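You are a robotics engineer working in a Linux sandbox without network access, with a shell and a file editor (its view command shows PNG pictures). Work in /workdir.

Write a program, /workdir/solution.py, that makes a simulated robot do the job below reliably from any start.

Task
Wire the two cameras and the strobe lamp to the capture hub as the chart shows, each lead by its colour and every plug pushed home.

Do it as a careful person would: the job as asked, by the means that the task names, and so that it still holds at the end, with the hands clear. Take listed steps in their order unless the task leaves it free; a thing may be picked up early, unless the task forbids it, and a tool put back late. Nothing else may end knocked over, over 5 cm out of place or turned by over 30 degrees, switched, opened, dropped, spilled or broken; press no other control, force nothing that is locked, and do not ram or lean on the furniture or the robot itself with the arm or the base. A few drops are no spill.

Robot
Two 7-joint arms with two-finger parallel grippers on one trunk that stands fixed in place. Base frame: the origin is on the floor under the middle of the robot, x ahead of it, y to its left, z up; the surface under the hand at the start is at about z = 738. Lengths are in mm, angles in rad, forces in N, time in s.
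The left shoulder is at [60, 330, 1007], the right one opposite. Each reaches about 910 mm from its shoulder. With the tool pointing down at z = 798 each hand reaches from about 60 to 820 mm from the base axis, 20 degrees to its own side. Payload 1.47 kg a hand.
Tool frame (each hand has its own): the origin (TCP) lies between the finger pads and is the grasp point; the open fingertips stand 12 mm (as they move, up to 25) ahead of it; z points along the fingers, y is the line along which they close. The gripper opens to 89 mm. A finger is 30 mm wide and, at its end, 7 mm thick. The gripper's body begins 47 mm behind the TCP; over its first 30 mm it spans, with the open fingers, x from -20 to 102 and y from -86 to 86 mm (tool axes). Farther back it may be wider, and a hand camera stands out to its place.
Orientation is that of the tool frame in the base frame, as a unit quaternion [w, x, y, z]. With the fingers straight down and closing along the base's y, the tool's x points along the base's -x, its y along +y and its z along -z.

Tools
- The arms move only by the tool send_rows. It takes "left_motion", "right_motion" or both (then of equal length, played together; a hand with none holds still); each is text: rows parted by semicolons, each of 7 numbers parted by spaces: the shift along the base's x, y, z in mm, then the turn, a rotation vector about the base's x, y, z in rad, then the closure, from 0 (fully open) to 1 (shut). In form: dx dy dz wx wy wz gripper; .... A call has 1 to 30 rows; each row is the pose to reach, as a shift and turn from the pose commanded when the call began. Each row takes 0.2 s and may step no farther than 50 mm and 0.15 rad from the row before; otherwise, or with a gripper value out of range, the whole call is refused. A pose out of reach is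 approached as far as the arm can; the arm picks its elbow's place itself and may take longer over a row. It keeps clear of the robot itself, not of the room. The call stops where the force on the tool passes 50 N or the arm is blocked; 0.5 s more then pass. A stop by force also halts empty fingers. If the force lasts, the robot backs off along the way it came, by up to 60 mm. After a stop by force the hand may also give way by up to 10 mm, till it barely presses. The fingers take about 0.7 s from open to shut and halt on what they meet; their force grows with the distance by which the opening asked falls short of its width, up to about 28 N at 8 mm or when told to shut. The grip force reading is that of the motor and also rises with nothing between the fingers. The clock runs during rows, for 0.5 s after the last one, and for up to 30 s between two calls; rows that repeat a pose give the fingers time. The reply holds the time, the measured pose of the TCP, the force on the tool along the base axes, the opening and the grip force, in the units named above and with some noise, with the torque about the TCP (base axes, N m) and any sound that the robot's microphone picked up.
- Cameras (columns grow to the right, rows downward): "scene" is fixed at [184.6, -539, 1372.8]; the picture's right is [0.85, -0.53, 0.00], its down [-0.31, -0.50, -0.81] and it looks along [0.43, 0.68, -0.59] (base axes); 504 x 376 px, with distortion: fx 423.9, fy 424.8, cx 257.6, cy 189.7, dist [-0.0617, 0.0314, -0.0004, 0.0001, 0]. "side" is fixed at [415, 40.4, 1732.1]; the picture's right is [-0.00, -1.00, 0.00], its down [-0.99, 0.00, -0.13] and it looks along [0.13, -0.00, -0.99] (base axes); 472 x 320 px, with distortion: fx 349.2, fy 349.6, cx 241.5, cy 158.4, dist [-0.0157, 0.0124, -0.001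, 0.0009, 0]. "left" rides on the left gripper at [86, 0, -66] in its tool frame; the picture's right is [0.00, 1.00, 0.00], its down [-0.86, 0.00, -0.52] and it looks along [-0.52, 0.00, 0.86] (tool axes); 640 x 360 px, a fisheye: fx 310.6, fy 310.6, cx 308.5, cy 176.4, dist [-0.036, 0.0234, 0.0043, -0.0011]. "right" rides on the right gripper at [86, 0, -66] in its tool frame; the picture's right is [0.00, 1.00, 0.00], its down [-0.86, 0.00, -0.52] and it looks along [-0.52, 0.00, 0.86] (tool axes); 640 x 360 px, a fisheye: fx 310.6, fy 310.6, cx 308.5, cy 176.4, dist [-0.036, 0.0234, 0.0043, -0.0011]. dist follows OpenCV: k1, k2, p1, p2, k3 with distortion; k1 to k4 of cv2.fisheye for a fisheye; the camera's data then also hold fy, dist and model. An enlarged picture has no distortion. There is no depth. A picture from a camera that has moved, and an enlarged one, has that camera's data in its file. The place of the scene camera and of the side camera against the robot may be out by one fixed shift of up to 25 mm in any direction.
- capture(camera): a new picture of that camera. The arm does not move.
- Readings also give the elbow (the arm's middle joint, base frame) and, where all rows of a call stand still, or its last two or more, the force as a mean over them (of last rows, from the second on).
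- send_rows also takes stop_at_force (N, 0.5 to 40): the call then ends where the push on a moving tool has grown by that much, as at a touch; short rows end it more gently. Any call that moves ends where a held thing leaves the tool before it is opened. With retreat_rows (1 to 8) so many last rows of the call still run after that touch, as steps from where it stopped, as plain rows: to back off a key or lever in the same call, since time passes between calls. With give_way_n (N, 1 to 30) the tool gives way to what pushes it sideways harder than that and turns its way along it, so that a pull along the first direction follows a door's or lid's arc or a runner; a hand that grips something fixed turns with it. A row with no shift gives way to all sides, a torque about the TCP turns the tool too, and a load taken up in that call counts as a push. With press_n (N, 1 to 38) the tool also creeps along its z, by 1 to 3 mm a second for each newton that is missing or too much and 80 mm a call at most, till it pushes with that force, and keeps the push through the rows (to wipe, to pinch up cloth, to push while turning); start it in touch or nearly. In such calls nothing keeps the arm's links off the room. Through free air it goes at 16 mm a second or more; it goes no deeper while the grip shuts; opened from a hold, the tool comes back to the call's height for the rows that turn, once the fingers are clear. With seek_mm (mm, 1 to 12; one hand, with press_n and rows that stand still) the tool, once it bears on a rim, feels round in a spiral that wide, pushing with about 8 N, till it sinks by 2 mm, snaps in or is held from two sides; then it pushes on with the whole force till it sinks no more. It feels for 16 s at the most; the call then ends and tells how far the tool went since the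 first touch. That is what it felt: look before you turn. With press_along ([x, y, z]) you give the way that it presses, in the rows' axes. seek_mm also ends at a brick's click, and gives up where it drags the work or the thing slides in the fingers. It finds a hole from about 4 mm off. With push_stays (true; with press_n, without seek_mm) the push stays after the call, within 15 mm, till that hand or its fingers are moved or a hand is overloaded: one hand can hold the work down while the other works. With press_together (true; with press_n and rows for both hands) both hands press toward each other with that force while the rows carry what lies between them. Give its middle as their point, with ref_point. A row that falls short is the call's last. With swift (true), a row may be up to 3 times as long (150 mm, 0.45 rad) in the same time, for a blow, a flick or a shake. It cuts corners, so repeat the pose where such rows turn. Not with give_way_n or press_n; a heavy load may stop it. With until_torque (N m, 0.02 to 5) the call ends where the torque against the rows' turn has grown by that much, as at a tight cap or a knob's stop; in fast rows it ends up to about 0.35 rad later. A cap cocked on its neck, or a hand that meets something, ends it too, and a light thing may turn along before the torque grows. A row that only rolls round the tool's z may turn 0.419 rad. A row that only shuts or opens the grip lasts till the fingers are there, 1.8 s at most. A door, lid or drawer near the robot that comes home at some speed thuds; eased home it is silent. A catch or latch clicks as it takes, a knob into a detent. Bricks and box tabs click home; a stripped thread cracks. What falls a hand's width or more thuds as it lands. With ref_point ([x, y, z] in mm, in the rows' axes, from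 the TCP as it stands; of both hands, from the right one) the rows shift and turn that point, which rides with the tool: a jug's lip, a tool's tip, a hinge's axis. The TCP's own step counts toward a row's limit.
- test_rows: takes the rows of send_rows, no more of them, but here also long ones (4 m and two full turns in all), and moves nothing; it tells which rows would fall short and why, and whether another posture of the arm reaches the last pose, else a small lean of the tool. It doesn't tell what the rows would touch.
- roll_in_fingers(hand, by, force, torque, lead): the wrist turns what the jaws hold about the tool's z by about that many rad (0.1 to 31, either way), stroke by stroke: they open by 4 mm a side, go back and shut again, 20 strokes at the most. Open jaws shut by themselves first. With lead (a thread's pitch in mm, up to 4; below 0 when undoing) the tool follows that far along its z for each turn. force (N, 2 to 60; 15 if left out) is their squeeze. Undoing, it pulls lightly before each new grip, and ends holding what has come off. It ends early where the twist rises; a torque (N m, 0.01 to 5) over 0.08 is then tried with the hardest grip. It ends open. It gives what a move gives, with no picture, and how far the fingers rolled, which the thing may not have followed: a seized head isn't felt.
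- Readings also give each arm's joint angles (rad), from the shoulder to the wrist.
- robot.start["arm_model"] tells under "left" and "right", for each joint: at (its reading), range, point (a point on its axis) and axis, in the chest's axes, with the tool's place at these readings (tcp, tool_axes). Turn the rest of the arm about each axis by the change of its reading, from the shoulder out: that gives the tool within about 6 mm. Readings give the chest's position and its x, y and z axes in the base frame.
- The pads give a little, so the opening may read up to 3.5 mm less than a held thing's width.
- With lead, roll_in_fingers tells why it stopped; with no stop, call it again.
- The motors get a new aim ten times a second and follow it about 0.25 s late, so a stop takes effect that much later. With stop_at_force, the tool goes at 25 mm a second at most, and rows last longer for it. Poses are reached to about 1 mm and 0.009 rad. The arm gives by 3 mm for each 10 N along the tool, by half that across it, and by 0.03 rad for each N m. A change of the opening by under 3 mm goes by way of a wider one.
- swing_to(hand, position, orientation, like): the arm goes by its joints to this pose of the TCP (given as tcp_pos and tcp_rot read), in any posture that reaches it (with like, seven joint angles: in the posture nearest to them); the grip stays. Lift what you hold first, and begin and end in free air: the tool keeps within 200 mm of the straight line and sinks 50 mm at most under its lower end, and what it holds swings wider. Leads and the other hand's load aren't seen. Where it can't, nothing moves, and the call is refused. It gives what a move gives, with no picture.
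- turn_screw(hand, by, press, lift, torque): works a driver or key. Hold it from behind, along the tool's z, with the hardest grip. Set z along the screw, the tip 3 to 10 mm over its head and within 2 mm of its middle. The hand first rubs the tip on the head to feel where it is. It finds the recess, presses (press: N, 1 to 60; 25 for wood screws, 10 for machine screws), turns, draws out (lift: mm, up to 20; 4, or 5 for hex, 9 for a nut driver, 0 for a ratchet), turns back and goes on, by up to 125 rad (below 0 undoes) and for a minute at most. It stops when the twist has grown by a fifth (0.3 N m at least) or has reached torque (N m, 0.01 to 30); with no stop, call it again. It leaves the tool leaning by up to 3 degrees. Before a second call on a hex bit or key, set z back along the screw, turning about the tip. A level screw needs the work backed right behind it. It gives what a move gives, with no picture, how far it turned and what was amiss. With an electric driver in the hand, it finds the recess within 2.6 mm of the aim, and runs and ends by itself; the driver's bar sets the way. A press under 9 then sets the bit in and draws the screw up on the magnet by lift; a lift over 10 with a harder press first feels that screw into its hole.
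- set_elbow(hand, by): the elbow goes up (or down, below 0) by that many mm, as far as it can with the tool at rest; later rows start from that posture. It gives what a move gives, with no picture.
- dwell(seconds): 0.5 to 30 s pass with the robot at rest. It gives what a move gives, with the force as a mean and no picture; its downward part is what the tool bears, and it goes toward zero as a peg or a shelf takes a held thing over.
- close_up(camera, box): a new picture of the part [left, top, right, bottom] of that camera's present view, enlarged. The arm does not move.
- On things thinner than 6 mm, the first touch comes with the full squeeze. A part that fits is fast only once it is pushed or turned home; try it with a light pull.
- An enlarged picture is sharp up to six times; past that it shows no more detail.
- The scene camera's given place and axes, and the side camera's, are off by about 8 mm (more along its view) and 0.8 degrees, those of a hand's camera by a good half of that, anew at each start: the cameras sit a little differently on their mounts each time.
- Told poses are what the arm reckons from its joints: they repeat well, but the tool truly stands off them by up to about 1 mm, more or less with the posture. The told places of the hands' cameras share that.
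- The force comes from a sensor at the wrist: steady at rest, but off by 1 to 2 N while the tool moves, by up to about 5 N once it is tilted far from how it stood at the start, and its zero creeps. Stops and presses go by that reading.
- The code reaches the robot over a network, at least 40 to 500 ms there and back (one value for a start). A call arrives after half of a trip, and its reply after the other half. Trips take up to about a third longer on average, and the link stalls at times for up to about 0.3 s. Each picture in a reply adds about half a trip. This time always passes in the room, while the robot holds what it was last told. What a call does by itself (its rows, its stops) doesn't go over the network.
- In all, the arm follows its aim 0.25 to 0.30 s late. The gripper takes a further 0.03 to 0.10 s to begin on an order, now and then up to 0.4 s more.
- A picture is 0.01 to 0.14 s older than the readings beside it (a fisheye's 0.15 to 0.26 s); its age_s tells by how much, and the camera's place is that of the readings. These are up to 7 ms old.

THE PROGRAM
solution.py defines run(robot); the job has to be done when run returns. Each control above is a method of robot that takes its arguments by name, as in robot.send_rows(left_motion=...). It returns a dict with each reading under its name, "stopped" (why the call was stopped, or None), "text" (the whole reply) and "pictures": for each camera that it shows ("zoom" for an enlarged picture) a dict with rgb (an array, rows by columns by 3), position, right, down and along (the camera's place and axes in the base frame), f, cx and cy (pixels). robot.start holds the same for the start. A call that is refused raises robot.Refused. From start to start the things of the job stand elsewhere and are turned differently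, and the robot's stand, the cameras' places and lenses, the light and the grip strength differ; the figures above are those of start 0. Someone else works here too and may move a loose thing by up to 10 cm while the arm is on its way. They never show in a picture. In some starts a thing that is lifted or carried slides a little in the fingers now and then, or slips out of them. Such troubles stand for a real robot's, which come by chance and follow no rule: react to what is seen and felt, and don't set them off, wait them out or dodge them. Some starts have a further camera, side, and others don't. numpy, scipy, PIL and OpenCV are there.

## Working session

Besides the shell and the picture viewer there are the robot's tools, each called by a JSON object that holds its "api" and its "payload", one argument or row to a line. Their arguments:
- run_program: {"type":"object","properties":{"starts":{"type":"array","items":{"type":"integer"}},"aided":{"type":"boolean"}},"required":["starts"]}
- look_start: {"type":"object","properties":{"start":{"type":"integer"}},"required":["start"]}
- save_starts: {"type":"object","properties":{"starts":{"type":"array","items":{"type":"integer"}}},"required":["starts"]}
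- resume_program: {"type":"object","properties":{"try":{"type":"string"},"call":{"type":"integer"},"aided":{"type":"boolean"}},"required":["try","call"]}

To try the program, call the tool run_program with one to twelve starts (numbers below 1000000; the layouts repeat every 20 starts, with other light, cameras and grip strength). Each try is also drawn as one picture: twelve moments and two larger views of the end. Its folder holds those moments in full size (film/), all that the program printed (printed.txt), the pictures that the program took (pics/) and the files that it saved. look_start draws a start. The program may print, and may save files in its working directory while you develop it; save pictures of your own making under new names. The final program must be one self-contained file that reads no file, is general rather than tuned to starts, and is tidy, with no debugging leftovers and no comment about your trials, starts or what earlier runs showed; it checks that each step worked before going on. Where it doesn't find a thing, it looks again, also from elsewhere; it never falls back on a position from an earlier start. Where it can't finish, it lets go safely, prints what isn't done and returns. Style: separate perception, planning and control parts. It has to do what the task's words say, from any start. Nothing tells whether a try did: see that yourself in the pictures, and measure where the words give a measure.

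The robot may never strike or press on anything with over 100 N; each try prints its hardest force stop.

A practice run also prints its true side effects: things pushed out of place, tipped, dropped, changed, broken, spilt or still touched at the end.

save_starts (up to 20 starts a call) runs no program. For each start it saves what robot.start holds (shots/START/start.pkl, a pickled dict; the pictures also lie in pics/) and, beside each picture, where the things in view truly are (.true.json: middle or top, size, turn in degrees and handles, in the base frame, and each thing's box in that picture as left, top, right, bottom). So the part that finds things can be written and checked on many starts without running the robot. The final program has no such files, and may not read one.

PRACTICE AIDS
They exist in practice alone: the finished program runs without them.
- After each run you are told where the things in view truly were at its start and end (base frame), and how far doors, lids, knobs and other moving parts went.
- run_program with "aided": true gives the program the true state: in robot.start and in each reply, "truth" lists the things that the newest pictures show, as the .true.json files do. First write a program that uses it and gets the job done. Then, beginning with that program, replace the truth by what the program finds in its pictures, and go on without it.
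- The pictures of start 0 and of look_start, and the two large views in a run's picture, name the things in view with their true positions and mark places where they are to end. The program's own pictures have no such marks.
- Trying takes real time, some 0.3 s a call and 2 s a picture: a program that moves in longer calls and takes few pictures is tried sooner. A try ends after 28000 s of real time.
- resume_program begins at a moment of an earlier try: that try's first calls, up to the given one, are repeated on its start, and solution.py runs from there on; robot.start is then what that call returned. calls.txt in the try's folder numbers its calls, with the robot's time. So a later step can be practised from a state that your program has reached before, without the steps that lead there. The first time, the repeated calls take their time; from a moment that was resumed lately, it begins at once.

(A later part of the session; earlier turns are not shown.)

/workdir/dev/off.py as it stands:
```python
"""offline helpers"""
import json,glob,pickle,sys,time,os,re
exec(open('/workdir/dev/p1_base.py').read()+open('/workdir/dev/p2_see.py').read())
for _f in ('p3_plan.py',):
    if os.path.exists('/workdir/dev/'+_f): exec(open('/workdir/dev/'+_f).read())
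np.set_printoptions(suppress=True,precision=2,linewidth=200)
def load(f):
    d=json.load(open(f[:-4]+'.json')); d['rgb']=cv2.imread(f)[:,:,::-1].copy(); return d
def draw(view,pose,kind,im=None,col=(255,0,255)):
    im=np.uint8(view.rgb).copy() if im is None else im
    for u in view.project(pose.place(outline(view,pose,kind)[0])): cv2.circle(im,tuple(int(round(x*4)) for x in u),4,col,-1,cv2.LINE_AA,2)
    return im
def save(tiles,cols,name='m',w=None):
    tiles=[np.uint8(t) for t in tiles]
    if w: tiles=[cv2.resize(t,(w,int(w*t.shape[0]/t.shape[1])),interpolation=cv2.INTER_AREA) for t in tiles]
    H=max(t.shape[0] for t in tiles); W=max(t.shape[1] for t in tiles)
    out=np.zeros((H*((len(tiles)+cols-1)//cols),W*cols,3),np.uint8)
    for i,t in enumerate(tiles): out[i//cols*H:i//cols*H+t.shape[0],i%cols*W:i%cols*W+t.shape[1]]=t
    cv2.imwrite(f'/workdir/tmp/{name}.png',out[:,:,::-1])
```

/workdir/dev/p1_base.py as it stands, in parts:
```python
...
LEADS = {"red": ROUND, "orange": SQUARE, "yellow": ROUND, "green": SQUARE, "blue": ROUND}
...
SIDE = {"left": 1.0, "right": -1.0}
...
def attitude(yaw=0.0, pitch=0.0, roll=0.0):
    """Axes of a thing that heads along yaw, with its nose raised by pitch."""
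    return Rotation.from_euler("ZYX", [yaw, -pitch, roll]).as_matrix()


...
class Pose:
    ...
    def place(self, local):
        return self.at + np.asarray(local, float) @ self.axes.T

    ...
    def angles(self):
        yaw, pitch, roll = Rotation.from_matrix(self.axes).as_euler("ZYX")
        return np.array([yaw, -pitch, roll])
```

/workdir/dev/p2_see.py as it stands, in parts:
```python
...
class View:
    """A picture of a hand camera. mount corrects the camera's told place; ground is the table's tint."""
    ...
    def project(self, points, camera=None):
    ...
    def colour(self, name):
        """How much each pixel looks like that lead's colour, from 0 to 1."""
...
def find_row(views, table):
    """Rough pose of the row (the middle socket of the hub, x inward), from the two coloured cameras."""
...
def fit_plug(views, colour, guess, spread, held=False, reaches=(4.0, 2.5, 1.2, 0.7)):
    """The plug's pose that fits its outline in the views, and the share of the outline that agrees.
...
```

View /workdir/tmp/m.png

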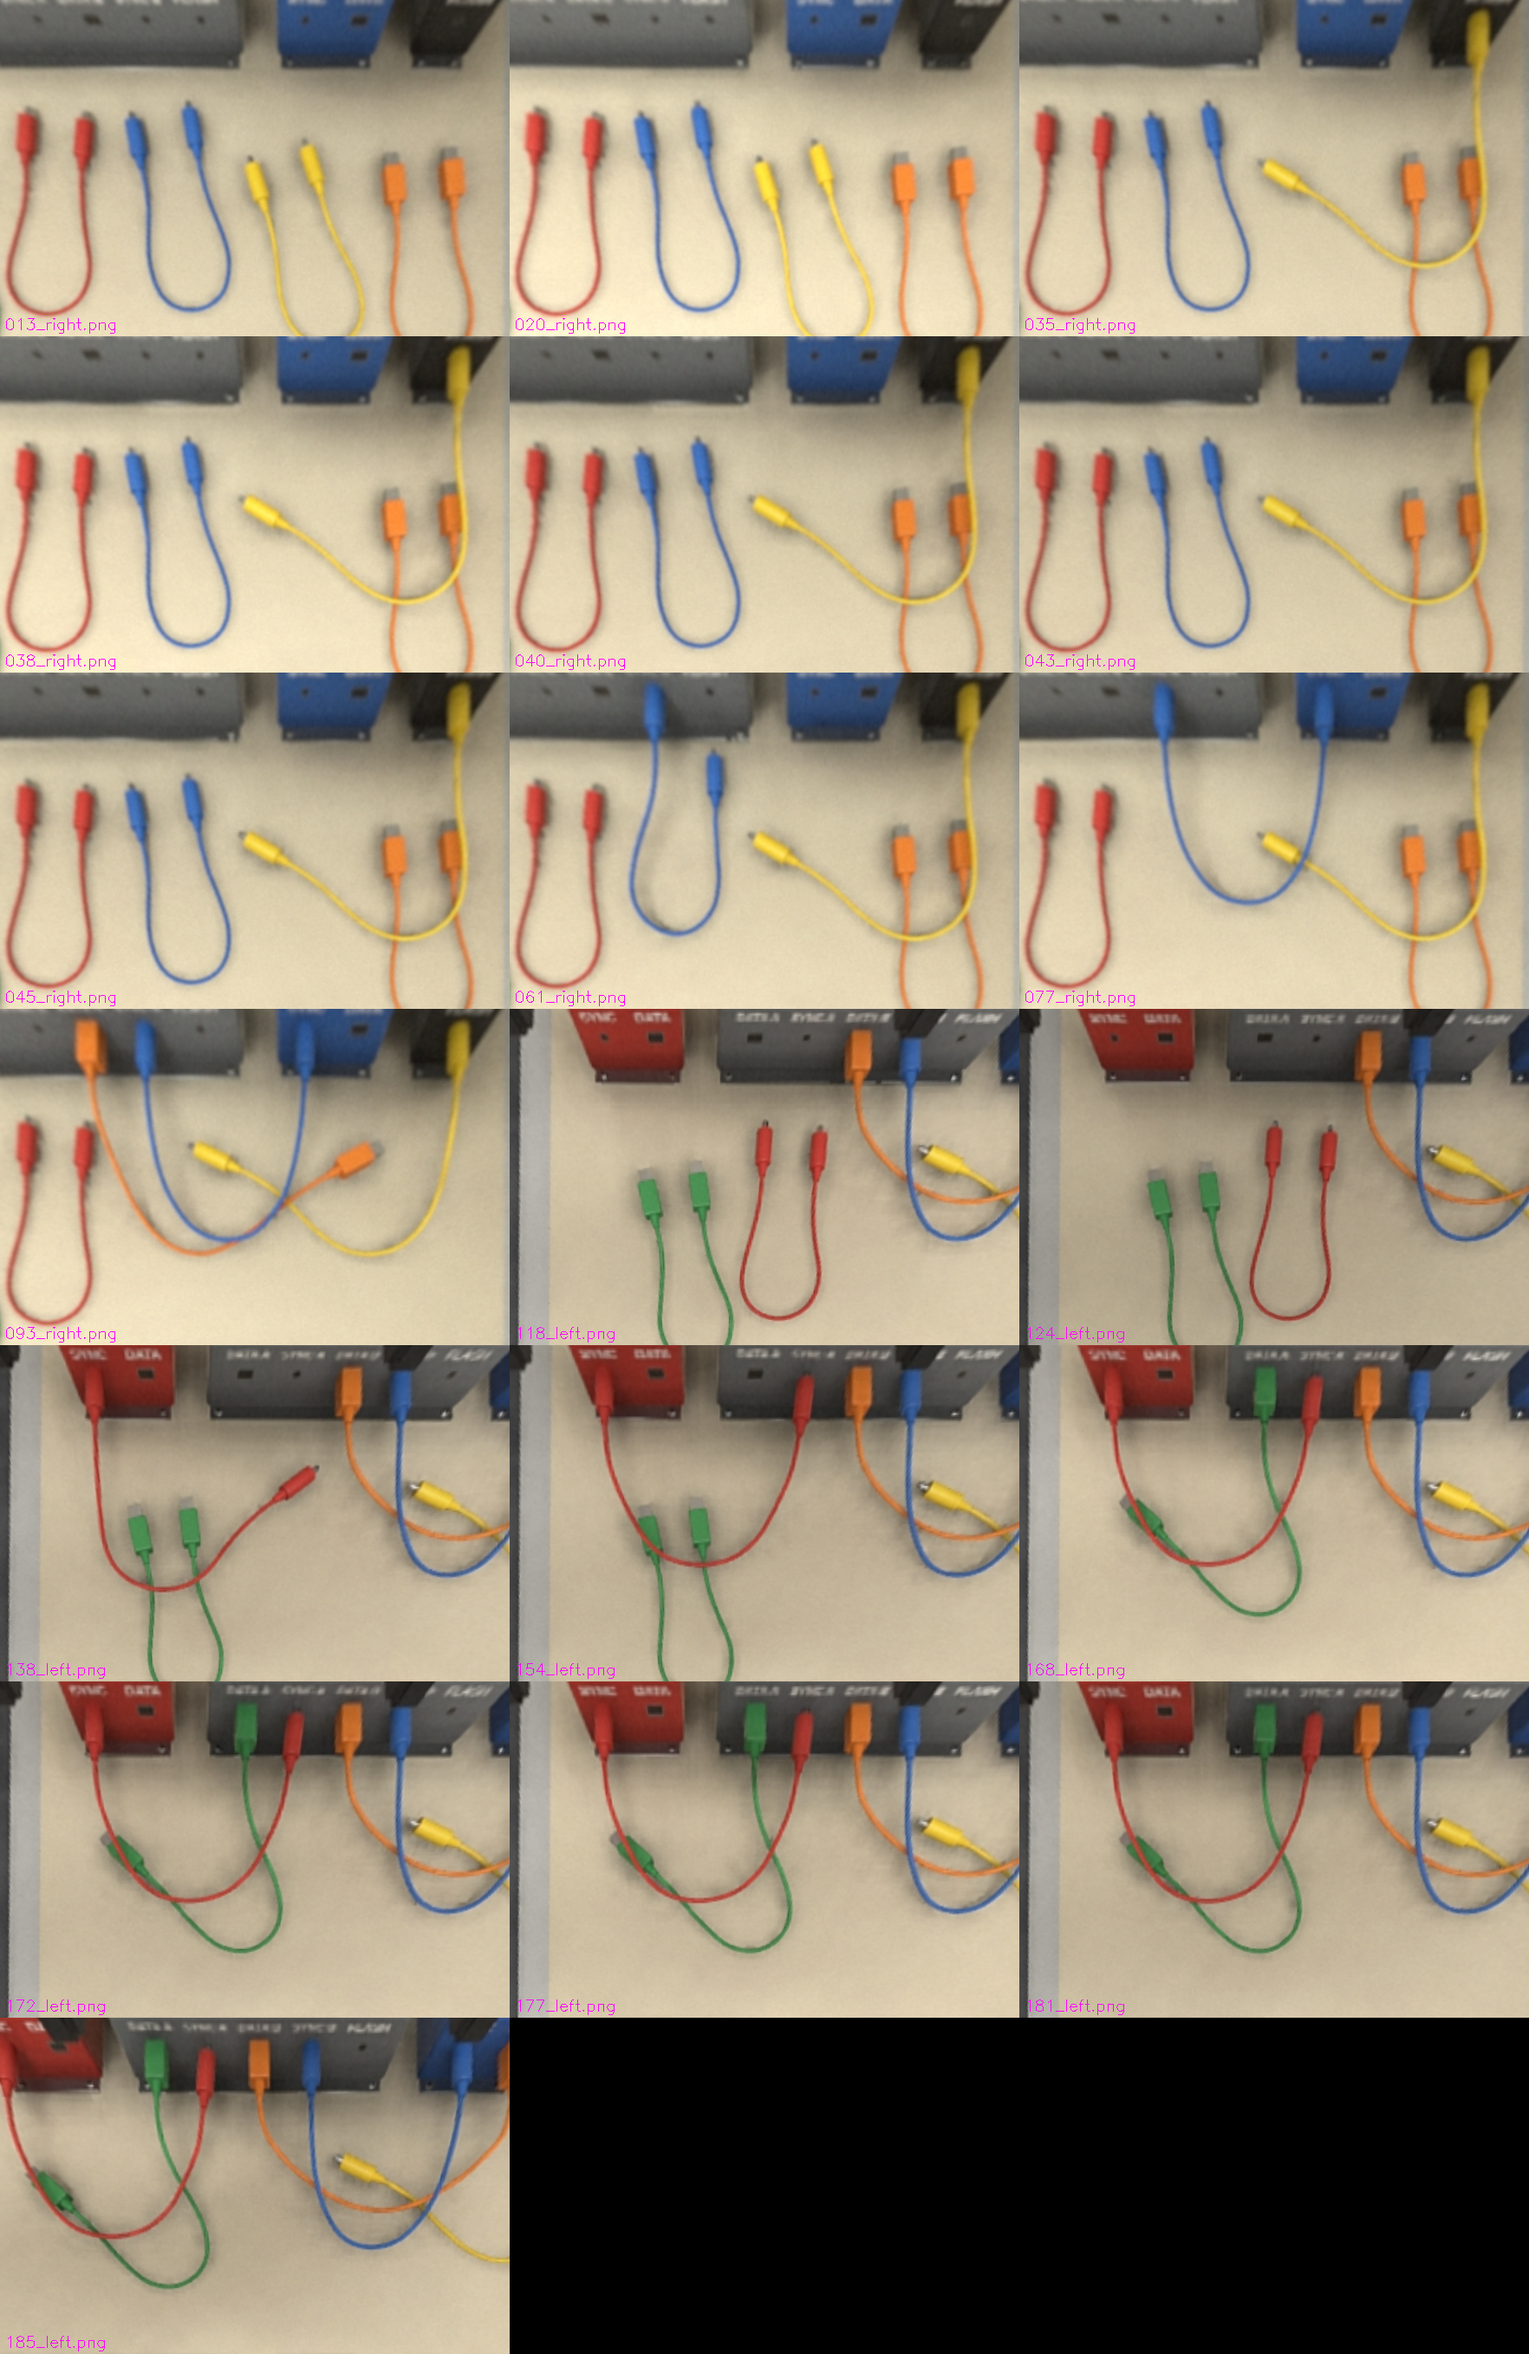

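```bash
cd /workdir; for d in runs/00[3-9]*; do echo "== $d"; ls $d | tr '\n' ' '; echo; done; grep -il "test_rows" dev/*.py; grep -h -m3 "test_rows" runs/*/calls.txt | cut -c1-200 | head; python3 - <<'E'
import pickle,numpy as np
np.set_printoptions(suppress=True,precision=3,linewidth=200)
s=pickle.load(open('/workdir/shots/0/start.pkl','rb'))
print(s.keys())
for h in ('left','right'):
    print(h)
    m=s['arm_model'][h]
    print(m if not isinstance(m,dict) else {k:(v if k!='joints' else '') for k,v in m.items()})
    if isinstance(m,dict) and 'joints' in m:
        for j in m['joints']: print(j)
E
```

```text
== runs/003_start0
calls.txt film film.png pics printed.txt solution.py 
== runs/004_start0
calls.txt film film.png pics printed.txt solution.py 
== runs/005_start0
calls.txt film film.png pics printed.txt solution.py 
== runs/006_start0
calls.txt film film.png pics printed.txt solution.py 
== runs/007_start10
calls.txt film film.png pics printed.txt solution.py 
== runs/008_start1
calls.txt film film.png pics printed.txt solution.py 
== runs/008_start12
calls.txt film film.png pics printed.txt solution.py 
== runs/008_start3
calls.txt film film.png pics printed.txt solution.py 
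== runs/008_start7
calls.txt film film.png pics printed.txt solution.py 
== runs/009_start0
calls.txt film film.png pics printed.txt solution.py 
dev/e2.py
3 5.6 s test_rows
4 5.9 s test_rows
6 8.7 s test_rows
dict_keys(['stopped', 'text', 'time', 'left_tcp_pos', 'left_tcp_rot', 'left_ft_force', 'left_torque', 'left_gripper_width', 'left_grip_force', 'left_joint angles', 'left_elbow', 'right_tcp_pos', 'right_tcp_rot', 'right_ft_force', 'right_torque', 'right_gripper_width', 'right_grip_force', 'right_joint angles', 'right_elbow', 'chest position', 'chest axes', 'pictures', 'arm_model'])
left
{'at': [0.6175, -0.49742, -0.29671, 2.25008, -0.1419, 1.37131, -2.75762], 'range': [[-3.05433, 3.05433], [-2.02458, 2.05949], [-3.05433, 3.05433], [-0.05236, 3.15905], [-3.05433, 3.05433], [-1.65806, 3.10669], [-3.05433, 3.05433]], 'point': [[60.0, 330.0, 0.0], [60.0, 330.0, 0.0], [-54.0, 411.0, 257.5], [-9.1, 397.9, 281.5], [320.4, 276.9, 289.1], [320.4, 276.9, 289.1], [391.0, 248.3, 192.2]], 'axis': [[0.0, 0.0, -1.0], [0.579, 0.8153, 0.0], [0.389, -0.2763, -0.8788], [0.3443, 0.9284, -0.1395], [-0.9092, 0.3668, 0.1972], [0.374, 0.9274, -0.0009], [-0.0006, 0.0012, 1.0]], 'slides': [False, False, False, False, False, False, False], 'tcp': [391.1, 248.1, 42.4], 'tool_axes': [[-1.0, -0.0007, -0.0006], [-0.0007, 1.0, -0.0012], [0.0006, -0.0012, -1.0]]}
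right
{'at': [1.02067, -0.35273, -0.33964, 1.9525, -0.11537, 1.52263, -2.43613], 'range': [[-3.05433, 3.05433], [-2.02458, 2.05949], [-3.05433, 3.05433], [-0.05236, 3.15905], [-3.05433, 3.05433], [-1.65806, 3.10669], [-3.05433, 3.05433]], 'point': [[60.0, -330.0, 0.0], [60.0, -330.0, 0.0], [7.1, -416.3, 275.0], [46.3, -385.8, 292.1], [315.2, -168.3, 352.7], [315.2, -168.3, 352.7], [373.1, -118.9, 255.8]], 'axis': [[0.0, 0.0, 1.0], [-0.8524, 0.5228, 0.0], [-0.1806, -0.2944, 0.9385], [-0.6403, 0.7594, 0.115], [0.7601, 0.6481, -0.0474], [-0.6488, 0.761, 0.0], [0.0007, 0.0005, -1.0]], 'slides': [False, False, False, False, False, False, False], 'tcp': [373.2, -118.8, 106.0], 'tool_axes': [[-1.0, -0.0005, -0.0007], [-0.0005, 1.0, 0.0005], [0.0007, 0.0005, -1.0]]}
```

```bash
cd /workdir/dev; cat e4.py | head -40; cat x1.py | head -40
```

```text
def run(robot):
    R=Arm(robot,'right'); L=Arm(robot,'left')
    L.move([350,400,1000],tool(0.3))
    g=1-28/88.8
    R.move([500,-300,800],tool(),g=g,hold=2)
    R.move([500,-300,770],tool(),g=0.83,hold=2)
    R.shift([0,0,0],n=3,press_n=4)
    R.shift([0,0,10],n=1)
    R.shift([0,0,-13],n=5,hold=2)
    R.shift([0,0,50],n=2,g=g)
    yaw=np.radians(20); u=np.array([np.cos(yaw),np.sin(yaw),0])
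    c=np.array([559,-137,0.])+u*-7
    R.move(c+[0,0,800],tool(yaw),hold=1)
    R.move(c+[0,0,766],tool(yaw),hold=1,step=15)
    R.cu([240,170,380,310])
    R.shift([0,0,0],g=1,n=1)
    R.cu([240,170,380,310])
    R.shift([0,0,30],n=2)
    R.move([600,-137.6,796],tool(),hold=1)
    P=np.array([625,-137.6,796.])
    for k in range(4): R.move(P,tool())
    R.cu([240,200,380,340])
    for off in ([0,0,0],[0,1.3,0],[0,2.2,0],[0,0,1.3],[0,0,-1.3],[0,0,2.2],[0,0,-2.2]):
        print('=== offset',off)
        R.move(P+[5,0,0]+off,tool()); R.move(P+[5,0,0]+off,tool())
        r=R.shift([9,0,0],n=9,stop_at_force=10)
        if not r['stopped']:
            R.shift([4,0,0],n=4,hold=1); R.shift([2,0,0],n=2,hold=1); R.shift([2,0,0],n=2,hold=1); R.shift([2,0,0],n=2,hold=1)
            if off==[0,0,0]:
                R.shift([2,0,0],n=2,hold=1)
                for k in range(6): R.shift([-1.5,0,0],n=1,hold=1)
        R.shift([-18,0,0],n=6)
    R.cu([240,200,380,340])


def run(robot):
    import time
    np.set_printoptions(suppress=True, precision=2)
    job = Job(robot)
    job.prepare()
    for hand, arm in job.arms.items():
        job.rows[hand] = job.row
        job.use(hand)
        middle = WORK_MIDDLE[hand] + 30 * SIDE[hand]
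        spot = clear_spot(job.survey(arm, middle), job.row, middle)
        spot[2] = 739.7
        above = view_pose(hand, spot + 60 * UP)
        arm.go(above, 88.8)
        print("open", arm.width, arm.pose.at)
        arm.look([140, 40, 460, 360])
        arm.follow(arm.path().hold(0.0))
        print("shut", arm.width, arm.pose.at)
        arm.look([230, 150, 390, 310])
        arm.follow(arm.path().by(-30 * UP).by(-8 * UP, 2).hold().hold(), pressing=True)
        print("touch", hand, arm.pose.at, arm.pose.angles(), arm.force, arm.aim.at)
        arm.follow(arm.path().by(80 * UP).hold(FULL_OPENING))
        row = job.row
        for back, up, yaw, pitch in ((50, 55, 0.5, 0.1), (50, 55, 0, 0.45), (50, 55, -0.5, 0.1), (50, 55, 0, 0), (120, 55, 0, 0), (100, 130, 0, 0)):
            arm.go(view_pose(hand, row.place([-back, middle, up]), yaw, pitch))
            view = arm.look([170, 80, 450, 360])
        arm.follow(arm.path().by(40 * UP))
```

```bash
cd /workdir; cat dev/e2.py; grep -l test_rows runs/*/calls.txt; grep -i -A6 "row" runs/003_start0/printed.txt | cut -c1-400 | head -40; grep -h "joint angles" runs/007*/printed.txt | head -3; head -20 runs/010_start4/calls.txt
```

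```text
def run(robot):
    L=Arm(robot,'left'); R=Arm(robot,'right')
    for a,ys in ((R,[50,-100,-300]),(L,[280,120,-30])):
        if a is L: R.move([350,-350,1000],tool())
        else: L.move([350,400,1000],tool(0.3))
        for y in ys:
            a.move([560,y,850],tool())
            print(a.last[a.h+'_joint angles'],a.last[a.h+'_elbow'],[l for l in a.last['text'].split('\n') if 'allow' in l])
            for sg in (1,-1):
                rows=';'.join('0 0 0 0 0 %.3f 0'%(sg*0.12*k) for k in range(1,26))
                r=robot.test_rows(**{a.h+'_motion':rows}); print(sg,r['text'][:700],r.keys())
        yc=-90 if a is R else 210
        for (x,y,z,yaw,pit) in [(620,yc,830,0,0),(620,yc+50,830,0,0),(620,yc-50,830,0,0),(580,yc,830,0,0),(620,yc,870,0,0),(620,yc,830,0,0.45),(620,yc,830,0.5,0.1),(620,yc,830,-0.5,0.1),(630,yc,830,0,-0.25)]:
            a.move([x,y,z],tool(yaw,pit),hold=1)
            print(a.last[a.h+'_joint angles'],a.last[a.h+'_elbow'])
            a.cap(); a.cu([190,110,430,350])
runs/004_start0/calls.txt
1 2.8 s send_rows
2 5.1 s send_rows
3 5.4 s close_up
4 7.5 s send_rows
5 7.9 s close_up
6 10.0 s send_rows
7 10.4 s close_up
8 12.2 s send_rows
9 12.5 s close_up
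10 15.0 s send_rows
11 15.3 s capture
12 17.6 s send_rows
13 19.3 s send_rows
14 21.1 s send_rows
15 23.7 s send_rows
16 24.0 s capture
17 28.0 s send_rows
18 28.3 s close_up
19 30.4 s send_rows
20 33.8 s send_rows
```

```bash
cd /workdir; python3 - <<'E'
import json,glob,numpy as np
for s in range(20):
    things={}
    for f in glob.glob(f'shots/{s}/pics/*.true.json'):
        d=json.load(open(f))
        d=d if isinstance(d,list) else d.get('things',d)
        for t in d: things[t['name']]=t
    if s==0:
        for k,t in things.items(): print(k,{a:b for a,b in t.items() if a not in('name','box')})
    break
E
```

```text
red lead {'centre': [475.0, 135.0, 743.0], 'corners': [[420.0, 153.0, 742.0], [429.0, 103.0, 742.0], [552.0, 120.0, 747.0], [544.0, 171.0, 747.0]], 'top_z': 747.0}
red plug {'centre': [576.0, 124.0, 747.0], 'size': [15.0, 15.0, 52.0], 'yaw': -82.0, 'tilt': 90, 'foot_top_z': [740.0, 755.0]}
green lead {'centre': [432.0, 259.0, 743.0], 'corners': [[380.0, 238.0, 742.0], [504.0, 229.0, 747.0], [508.0, 280.0, 747.0], [384.0, 288.0, 742.0]], 'top_z': 747.0}
green plug {'centre': [530.0, 227.0, 747.0], 'size': [17.0, 15.0, 56.0], 'yaw': -94.0, 'tilt': 90, 'foot_top_z': [740.0, 755.0]}
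blue lead {'centre': [457.0, 49.0, 747.0], 'corners': [[404.0, 37.0, 742.0], [510.0, 9.0, 748.0], [527.0, 68.0, 747.0], [413.0, 79.0, 746.0]], 'top_z': 752.0}
blue plug {'centre': [528.0, -8.0, 747.0], 'size': [15.0, 15.0, 52.0], 'yaw': 47.0, 'tilt': 90, 'foot_top_z': [739.0, 755.0]}
orange lead {'centre': [474.0, -195.0, 743.0], 'corners': [[418.0, -189.0, 742.0], [435.0, -237.0, 742.0], [552.0, -195.0, 747.0], [534.0, -146.0, 747.0]], 'top_z': 747.0}
orange plug {'centre': [576.0, -186.0, 747.0], 'size': [17.0, 15.0, 56.0], 'yaw': -70.0, 'tilt': 90, 'foot_top_z': [740.0, 755.0]}
yellow lead {'centre': [501.0, -51.0, 743.0], 'corners': [[448.0, -72.0, 742.0], [573.0, -82.0, 747.0], [576.0, -31.0, 747.0], [452.0, -22.0, 742.0]], 'top_z': 747.0}
yellow plug {'centre': [597.0, -84.0, 747.0], 'size': [15.0, 15.0, 52.0], 'yaw': -95.0, 'tilt': 90, 'foot_top_z': [740.0, 755.0]}
marker block {'centre': [564.0, 455.0, 752.0], 'size': [40.0, 40.0, 24.0], 'yaw': -96.0, 'tilt': 0, 'foot_top_z': [740.0, 764.0]}
```

```bash
cd /workdir; grep -v "^$" runs/004_start0/printed.txt | grep -E "^(1|-1) |^\[" | cut -c1-520 | head -20
```

```text
[0.895, 0.674, -0.328, 1.464, 0.236, 1.042, -2.628] [212.0, -168.1, 1204.9] ["right joints allow a turn about the tool's z of: [6.109, -0.524]"]
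1 right hand would fall short: row 11, 12, 13, 14, 15, 16, 17, 18, 19, 20, 21, 22, 23, 24, 25 (row 11: joint 7 at its end (1 is at the shoulder); short by 0.0 mm and 0.157 rad; another posture of the arm reaches the last pose) dict_keys(['stopped', 'text', 'right hand would fall short', 'pictures'])
-1 every row is in reach dict_keys(['stopped', 'text', 'every row is in reach', 'pictures'])
[0.805, 0.433, -0.414, 1.864, 0.218, 0.888, -2.857] [190.9, -225.0, 1253.0] ["right joints allow a turn about the tool's z of: [6.283, -0.349]"]
1 right hand would fall short: row 10, 11, 12, 13, 14, 15, 16, 17, 18, 19, 20, 21, 22, 23, 24, 25 (row 10: joint 7 at its end (1 is at the shoulder); short by 0.0 mm and 0.105 rad; another posture of the arm reaches the last pose) dict_keys(['stopped', 'text', 'right hand would fall short', 'pictures'])
-1 every row is in reach dict_keys(['stopped', 'text', 'every row is in reach', 'pictures'])
[-0.012, 0.251, 0.075, 2.084, -0.028, 0.805, -3.063] [184.1, -328.0, 1278.0] ["right joints allow a turn about the tool's z of: [6.283, 0.0]"]
1 right hand would fall short: row 8, 9, 10, 11, 12, 13, 14, 15, 16, 17, 18, 19, 20, 21, 22, 23, 24, 25 (row 8: joint 7 at its end (1 is at the shoulder); short by 0.0 mm and 0.157 rad; another posture of the arm reaches the last pose) dict_keys(['stopped', 'text', 'right hand would fall short', 'pictures'])
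-1 every row is in reach dict_keys(['stopped', 'text', 'every row is in reach', 'pictures'])
[0.269, 0.618, 0.169, 1.592, -0.122, 0.941, -2.658] [261.9, -265.0, 1215.9]
[0.339, 0.695, 0.183, 1.466, -0.138, 0.993, -2.585] [270.9, -245.9, 1199.2]
[0.202, 0.56, 0.148, 1.682, -0.099, 0.909, -2.754] [254.0, -282.1, 1228.1]
[0.274, 0.503, 0.18, 1.782, -0.106, 0.864, -2.642] [236.9, -271.0, 1238.9]
[0.267, 0.569, 0.175, 1.55, -0.117, 1.035, -2.667] [252.1, -267.8, 1225.9]
[0.468, 0.442, -0.059, 2.025, -0.529, 0.3, -2.244] [215.0, -254.9, 1249.9]
[0.077, 0.583, 0.382, 1.717, -0.281, 0.794, -3.06] [259.9, -294.9, 1224.9]
[0.286, 0.579, 0.168, 1.669, -0.223, 0.85, -2.073] [252.8, -264.0, 1223.9]
[0.178, 0.883, 0.319, 1.136, -0.154, 1.382, -2.686] [311.0, -267.9, 1153.9]
[0.173, 0.255, -0.077, 2.077, 0.023, 0.81, -3.056] [183.0, 313.0, 1277.1] ["left joints allow a turn about the tool's z of: [0.0, -6.283]"]
1 every row is in reach dict_keys(['stopped', 'text', 'every row is in reach', 'pictures'])
```

```bash
cd /workdir/dev; cat > s1.py <<'E'
from off import *
T=[]
for s in range(20):
    st=pickle.load(open(f'/workdir/shots/{s}/start.pkl','rb'))
    vs=[View(st['pictures'][h]) for h in SIDE]
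    row=find_row(vs,739.7)
    things=[]
    for f in glob.glob(f'/workdir/shots/{s}/pics/*.true.json'):
        d=json.load(open(f)); d=d if isinstance(d,list) else d.get('things',d)
        for t in d:
            if 'plug' in t['name'] and not any(t['centre']==u['centre'] for u in things): things.append(t)
    face=min((568,618,668,718),key=lambda f:abs(f-row.at[0])); hub=min((-70,-20,28,80),key=lambda f:abs(f-row.at[1]))
    out=f'{s:2d} {face} {hub:4d} '
    for c in ('green','red','blue','yellow','orange'):
        ps=sorted([t for t in things if t['name'].startswith(c)],key=lambda t:-t['centre'][1])
        out+='| '+c[0]+' '+' '.join(f"({t['centre'][0]-face:.0f},{t['centre'][1]-hub:.0f},{(t['yaw']+90+180)%360-180:.0f})" for t in ps)
    print(out)
E
python3 s1.py
```

```text
 0 668   80 | g (-134,199,-4) (-138,147,-4)| r (-100,95,8) (-92,44,8)| b (-119,-3,-157) (-140,-88,137)| y (-68,-112,-4) (-71,-164,-5)| o (-109,-217,20) (-92,-266,20)
 1 568   80 | g (-82,224,2) (-80,172,2)| r (-121,77,-7) (-127,26,-7)| b (-58,7,-9) (-65,-44,-9)| y (-88,-117,-4) (-92,-169,-4)| o (-119,-246,8) (-112,-298,8)
 2 568   28 | g (-119,208,16) (-100,161,14)| r (-146,85,1) (-121,51,8)| b (-110,15,4) (-109,-36,3)| y (-80,-94,-8) (-87,-145,-8)| o (-97,-229,32) (-69,-273,32)
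 3 718   80 | g (-64,215,-26) (-87,168,-26)| r (-127,76,-5) (-131,24,-5)| b (-78,-20,9) (-70,-71,9)| y (-85,-159,-158) (-97,-206,155)| o (-65,-271,-11) (-75,-322,-11)
 4 718  -70 | g (-125,182,13) (-118,135,8)| r (-77,75,-3) (-81,24,-4)| b (-80,-24,11) (-71,-75,11)| y (-119,-133,17) (-104,-182,17)| o (-119,-255,6) (-114,-307,6)
 5 668   28 | g (-101,204,14) (-89,153,14)| r (-93,83,28) (-68,38,26)| b (-65,-6,1) (-61,-61,2)| y (-69,-126,-2) (-71,-178,-2)| o (-102,-251,-19) (-119,-300,-19)
 6 668   28 | g (-85,238,19) (-69,189,19)| r (-94,94,-14) (-106,44,-14)| b (-96,-12,24) (-80,-60,22)| y (-99,-127,-4) (-102,-178,-8)| o (-92,-219,-7) (-98,-271,-7)
 7 568  -70 | g (-96,212,-7) (-102,160,-7)| r (-78,106,-8) (-85,54,-8)| b (-121,-5,3) (-118,-56,3)| y (-146,-115,2) (-144,-166,2)| o (-78,-228,1) (-77,-280,1)
 8 618   28 | g (-95,186,-25) (-117,139,-25)| r (-93,84,30) (-68,38,29)| b (-113,-25,-4) (-117,-77,-8)| y (-86,-121,-8) (-93,-172,-8)| o (-57,-228,-9) (-66,-280,-9)
 9 568   28 | g (-113,227,20) (-98,177,19)| r (-84,105,-14) (-92,53,-14)| b (-111,-1,11) (-101,-52,11)| y (-131,-96,1) (-130,-148,1)| o (-115,-219,15) (-102,-269,15)
10 618   80 | g (-100,195,-12) (-111,145,-12)| r (-85,99,9) (-77,48,9)| b (-112,-32,1) (-111,-83,1)| y (-65,-134,-11) (-75,-185,-11)| o (-114,-231,-5) (-118,-283,-5)
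11 668   28 | g (-90,214,21) (-70,166,21)| r (-90,99,2) (-90,47,1)| b (-111,-15,5) (-107,-67,5)| y (-71,-113,10) (-62,-164,10)| o (-86,-249,24) (-65,-296,24)
12 668  -20 | g (-75,235,-4) (-79,183,-4)| r (-127,119,-163) (-128,69,151)| b (-60,-2,3) (-63,-52,-2)| y (-75,-96,18) (-59,-145,18)| o (-82,-245,-28) (-108,-291,-29)
13 618   80 | g (-111,197,-10) (-120,145,-10)| r (-67,96,-20) (-85,47,-20)| b (-88,4,8) (-80,-47,8)| y (-109,-115,-3) (-111,-167,-3)| o (-105,-229,9) (-96,-280,9)
14 618   80 | g (-95,185,-10) (-104,133,-10)| r (-57,74,-12) (-67,24,-12)| b (-105,-26,-7) (-112,-77,-9)| y (-49,-129,-21) (-68,-177,-21)| o (-94,-262,-21) (-112,-311,-21)
15 668   28 | g (-99,216,-13) (-111,165,-13)| r (-124,73,3) (-122,22,3)| b (-109,-26,6) (-120,-76,11)| y (-79,-135,-14) (-91,-175,-13)| o (-89,-252,-4) (-93,-304,-4)
16 618  -70 | g (-71,183,22) (-52,134,22)| r (-96,75,3) (-95,33,2)| b (-71,-11,8) (-76,-65,7)| y (-124,-116,-19) (-112,-162,-11)| o (-129,-238,-13) (-140,-289,-13)
17 668   80 | g (-64,194,-23) (-84,146,-23)| r (-93,95,-8) (-100,43,-8)| b (-76,0,-3) (-78,-51,-3)| y (-143,-108,19) (-127,-157,19)| o (-109,-244,9) (-101,-295,9)
18 718  -20 | g (-79,174,19) (-63,125,19)| r (-41,78,-26) (-78,17,-36)| b (-108,-25,-4) (-111,-77,-4)| y (-92,-118,-6) (-97,-169,-6)| o (-133,-211,-7) (-139,-263,-7)
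19 618  -70 | g (-55,233,-1) (-56,181,-1)| r (-59,109,-6) (-64,57,-6)| b (-79,7,15) (-65,-42,15)| y (-74,-127,16) (-76,-193,9)| o (-104,-244,-21) (-121,-292,-21)
```

```bash
cd /workdir; cut -c1-170 runs/010_start10/log.txt | grep -v "^   halt" | grep -E "^[a-zA-Z]|study|held"; ls runs/010_start10/pics | grep png | tr '\n' ' '
```

```text
table right [574.3  -8.4 741.1] 739.3 [-1.8 -0.9  3.7]
rig right [2, 3, 3] [-1.7  3.4 -7.8] [ 0.2 -0.2 -0.2] [619.1  81.1 777.5] 0.0
strobe FLASH [(array([ -48., -138.]), -7), (array([ -58., -192.]), -15)]
 study [ -59.1 -188.4    7.6] [-11.3   0.1  -0.3] 1.0 Grasp(back=21.0, slack=12.0, aside=0.0, level=2.0, land=(0.0, 0.0)) 0
 held [ 21.2   0.  -18.2] [ 21.3   0.1 -18.3] [-0.1  1.1 -0.2] 1.0 socket [-0.   0.8  0.1]
hub FLASH [(array([ -47., -135.]), 38)]
 study [ -47.8 -134.1    7.8] [39.2  0.1 -0.5] 1.0 Grasp(back=21.0, slack=12.0, aside=0.0, level=2.0, land=(0.0, 0.0)) 0
 held [ 20.8  -0.  -18.4] [ 21.    0.1 -17.8] [ 0.1  0.3 -0.8] 1.0 socket [-0.  -0.1  0.3]
hub SYNC B [(array([-95., -32.]), 0), (array([-95., -84.]), 0)]
 study [-94.9 -31.8   7.2] [ 0.3  0.6 -1.2] 0.78 Grasp(back=21.0, slack=12.0, aside=0.0, level=2.0, land=(0.0, 0.0)) 0
 held [ 20.8   0.  -18.2] [ 20.5  -0.1 -18.1] [-0.3  1.1 -0.2] 1.0 socket [-0.  -0.2 -0. ]
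blue camera SYNC [(array([ -57., -121.]), -22)]
 study [ -58.2 -118.9    7.3] [-20.7   0.5   0.6] 0.72 Grasp(back=21.0, slack=7.0, aside=-1.5, level=2.0, land=(26.0, 0.0)) 102
 study [ -58.4 -119.1    7.8] [-21.    0.5   2.9] 0.87 Grasp(back=21.0, slack=12.0, aside=0.0, level=2.0, land=(-52.0, 0.0)) 92
TROUBLE blue camera SYNC the fingers met something beside the blue plug
blue camera SYNC [(array([ -70., -116.]), -22)]
TROUBLE blue camera SYNC the blue plug is not where it was seen
blue camera SYNC [(array([ -69., -117.]), -22)]
TROUBLE blue camera SYNC the blue plug is not where it was seen
blue camera SYNC [(array([ -70., -116.]), -22)]
TROUBLE blue camera SYNC the blue plug is not where it was seen
hub DATA B [(array([-100., -231.]), 0), (array([-104., -287.]), -7)]
 study [ -99.5 -232.9    7.8] [-4.6 -0.2  0.1] 0.9 Grasp(back=21.0, slack=12.0, aside=0.0, level=2.0, land=(26.0, 0.0)) 93
 study [-100.2 -232.7    8.9] [-4.4 -0.9  1. ] 0.9 Grasp(back=21.0, slack=12.0, aside=0.0, level=2.0, land=(-46.0, 0.0)) 70
 held [ 21.    0.  -18.6] [ 26.5   0.  -17.7] [-0.1  0.1 -0.2] 1.0 socket [ 0.  -0.3 -0.6]
blue camera DATA [(array([-135., -170.]), -67)]
 study [-134.6 -168.8    7.9] [-67.8  -0.3   0.2] 1.0 Grasp(back=30.0, slack=12.0, aside=0.0, level=2.0, land=(0.0, 0.0)) 18
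 study [-134.6 -168.8    8. ] [-67.9  -0.1   0. ] 1.0 Grasp(back=21.0, slack=12.0, aside=0.0, level=2.0, land=(-16.0, 0.0)) 30
 held [ 21.2  -0.  -18.6] [ 22.4  -0.2 -18. ] [-0.4  0.6 -0.1] 1.0 socket [-0.  -0.3  0.6]
table left [578.3 217.4 740.6] 739.8 [-0.8  0.7  3.2]
rig left [3, 4, 3] [-0.6  1.8  1.8] [-0.2 -0.  -0.3] [617.9  79.2 778. ] -0.31
red camera SYNC [(array([-67., 101.]), 7), (array([-60.,  50.]), 7)]
 study [-68.2 101.2   6.8] [ 7.9  0.3 -0.9] 0.88 Grasp(back=21.0, slack=12.0, aside=0.0, level=2.0, land=(0.0, 0.0)) 0
 held [ 21.1   0.  -18.2] [ 20.5  -0.5 -13.8] [-0.9  6.4  0.4] 0.54 socket [-0.   0.6 -0. ]
hub SYNC A [(array([-59.,  44.]), -45)]
 study [-59.   45.6   7.1] [-45.6   0.4  -0.7] 0.95 Grasp(back=21.0, slack=12.0, aside=0.0, level=2.0, land=(0.0, 0.0)) 0
 held [ 21.    0.  -18.2] [ 21.   -0.1 -18.4] [-0.8  1.5  0.3] 1.0 socket [0.  0.5 0.6]
hub DATA A [(array([-85., 190.]), -15), (array([-95., 143.]), -8)]
 study [-97.1 140.8   7. ] [-12.9  -0.4   0.4] 0.99 Grasp(back=21.0, slack=12.0, aside=0.0, level=2.0, land=(0.0, 0.0)) 0
 held [ 21.3   0.  -18.6] [ 21.8  -0.1 -18.9] [-0.2  1.1 -0.1] 1.0 socket [-0.   0.4  0.3]
red camera DATA [(array([-74., 205.]), 37)]
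 study [-76.6 205.9   6.5] [38.7 -0.2 -1.1] 0.98 Grasp(back=30.0, slack=7.0, aside=0.0, level=4.5, land=(0.0, -20.0)) 1037
 study [-76.9 205.5   7.3] [38.6 -0.5 -1.5] 0.81 Grasp(back=30.0, slack=7.0, aside=0.0, level=4.5, land=(0.0, -16.0)) 953
 held [ 30.3   0.  -20.6] [ 31.6  -0.3 -20.8] [-0.8  0.6 -0.2] 1.0 socket None
000_left.png 000_right.png 000_scene.png 000_side.png 003_zoom.png 006_zoom.png 008_zoom.png 010_zoom.png 013_right.png 020_right.png 023_zoom.png 030_zoom.png 036_right.png 039_zoom.png 046_zoom.png 052_right.png 055_zoom.png 062_zoom.png 068_right.png 071_zoom.png 073_zoom.png 079_right.png 082_zoom.png 084_right.png 086_zoom.png 089_right.png 091_zoom.png 093_right.png 096_zoom.png 098_zoom.png 105_zoom.png 111_right.png 113_zoom.png 115_zoom.png 122_zoom.png 129_zoom.png 131_zoom.png 133_zoom.png 135_zoom.png 137_left.png 143_left.png 145_zoom.png 151_zoom.png 157_left.png 159_zoom.png 165_zoom.png 171_left.png 173_zoom.png 179_zoom.png 184_left.png 186_zoom.png 188_zoom.png 194_zoom.png 200_left.png 
```

```bash
cd /workdir/dev; cat > s2.py <<'E'
from off import *
T=[]
def pic(run,n): return load(glob.glob(f'/workdir/runs/{run}/pics/{n:03d}_*.png')[0])
for run,n,c in [('010_start10',55,'blue'),('010_start10',71,'blue'),('010_start10',73,'blue'),('010_start10',82,'blue'),('010_start10',151,'red'),('010_start10',186,'green'),('010_start10',188,'green'),('010_start4',170,'green')]:
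    v=View(pic(run,n))
    T+=[v.rgb,np.dstack([v.colour(c)*255,v.colour(c)*255,sum(v.colour(k) for k in LEADS)*255])]
save(T,4,w=400)
E
python3 s2.py
```

```text
(no output)
```

View /workdir/tmp/m.png

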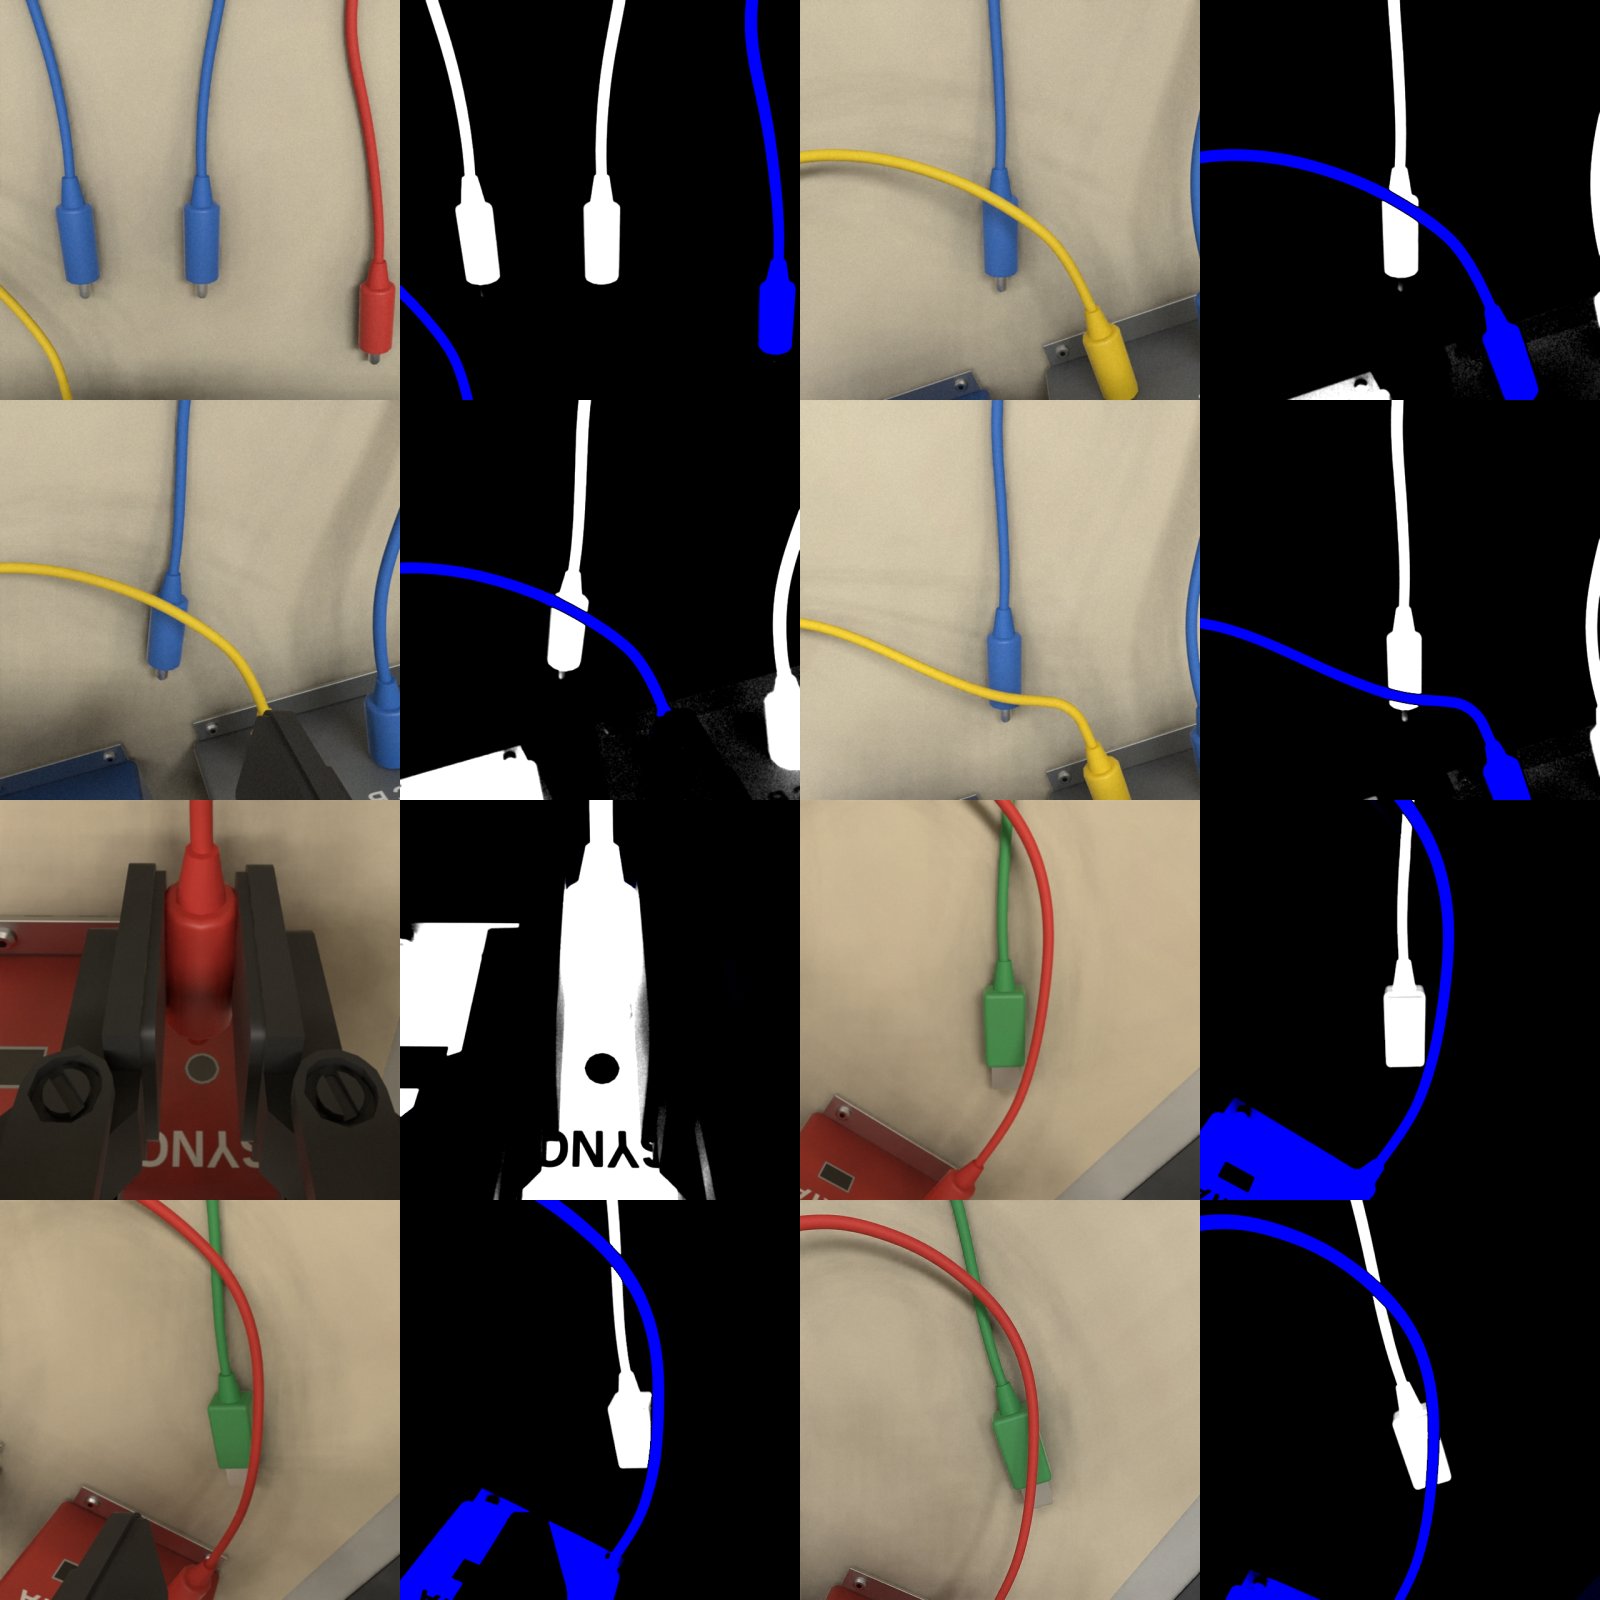

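```bash
cd /workdir/dev; cat > s3.py <<'E'
from off import *
T=[]
def pic(run,n): return load(glob.glob(f'/workdir/runs/{run}/pics/{n:03d}_*.png')[0])
m10=np.r_[-1.7,3.4,-7.8,np.radians([0.2,-0.2,-0.2])]; r10=np.array([619.1,81.1,777.5])
m4=np.r_[2.3,1,-8.6,np.radians([0,0.3,0])]; r4=np.array([718.4,-70.2,778.2])
for run,n,c,m,r,g in [('010_start10',55,'blue',m10,r10,(-95,-32,0)),('010_start10',71,'blue',m10,r10,(-57,-121,-22)),('010_start10',82,'blue',m10,r10,(-70,-116,-22)),('010_start4',170,'green',m4,r4,(-94,197,30))]:
    v=View(pic(run,n),m)
    guess=Pose(r+[g[0],g[1],-30.5],attitude(np.radians(g[2])))
    p,sh=fit_plug([v],c,guess,np.array([5,5,.3,.02,.012,.2]))
    print(p.at-r+[0,0,38],np.degrees(p.angles()),sh)
    im=draw(v,guess,LEADS[c],col=(255,255,255)); im=draw(v,p,LEADS[c],im)
    u=v.project(p.place([-20,0,0])).astype(int)
    T.append(cv2.resize(im[max(u[1]-130,0):u[1]+130,max(u[0]-100,0):u[0]+100],None,fx=2,fy=2))
save(T,4)
E
python3 s3.py
```

```text
[-94.95 -31.55   7.25] [ 0.35  0.61 -1.18] 0.8583333333333333
[ -58.1  -118.76    7.32] [-20.64   0.43   0.52] 0.725
[ -65.   -115.61    7.09] [-19.73  -0.13   0.38] 0.4369747899159664
[-92.88 197.75   7.53] [29.3  -0.12  0.08] 0.3779527559055118
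```

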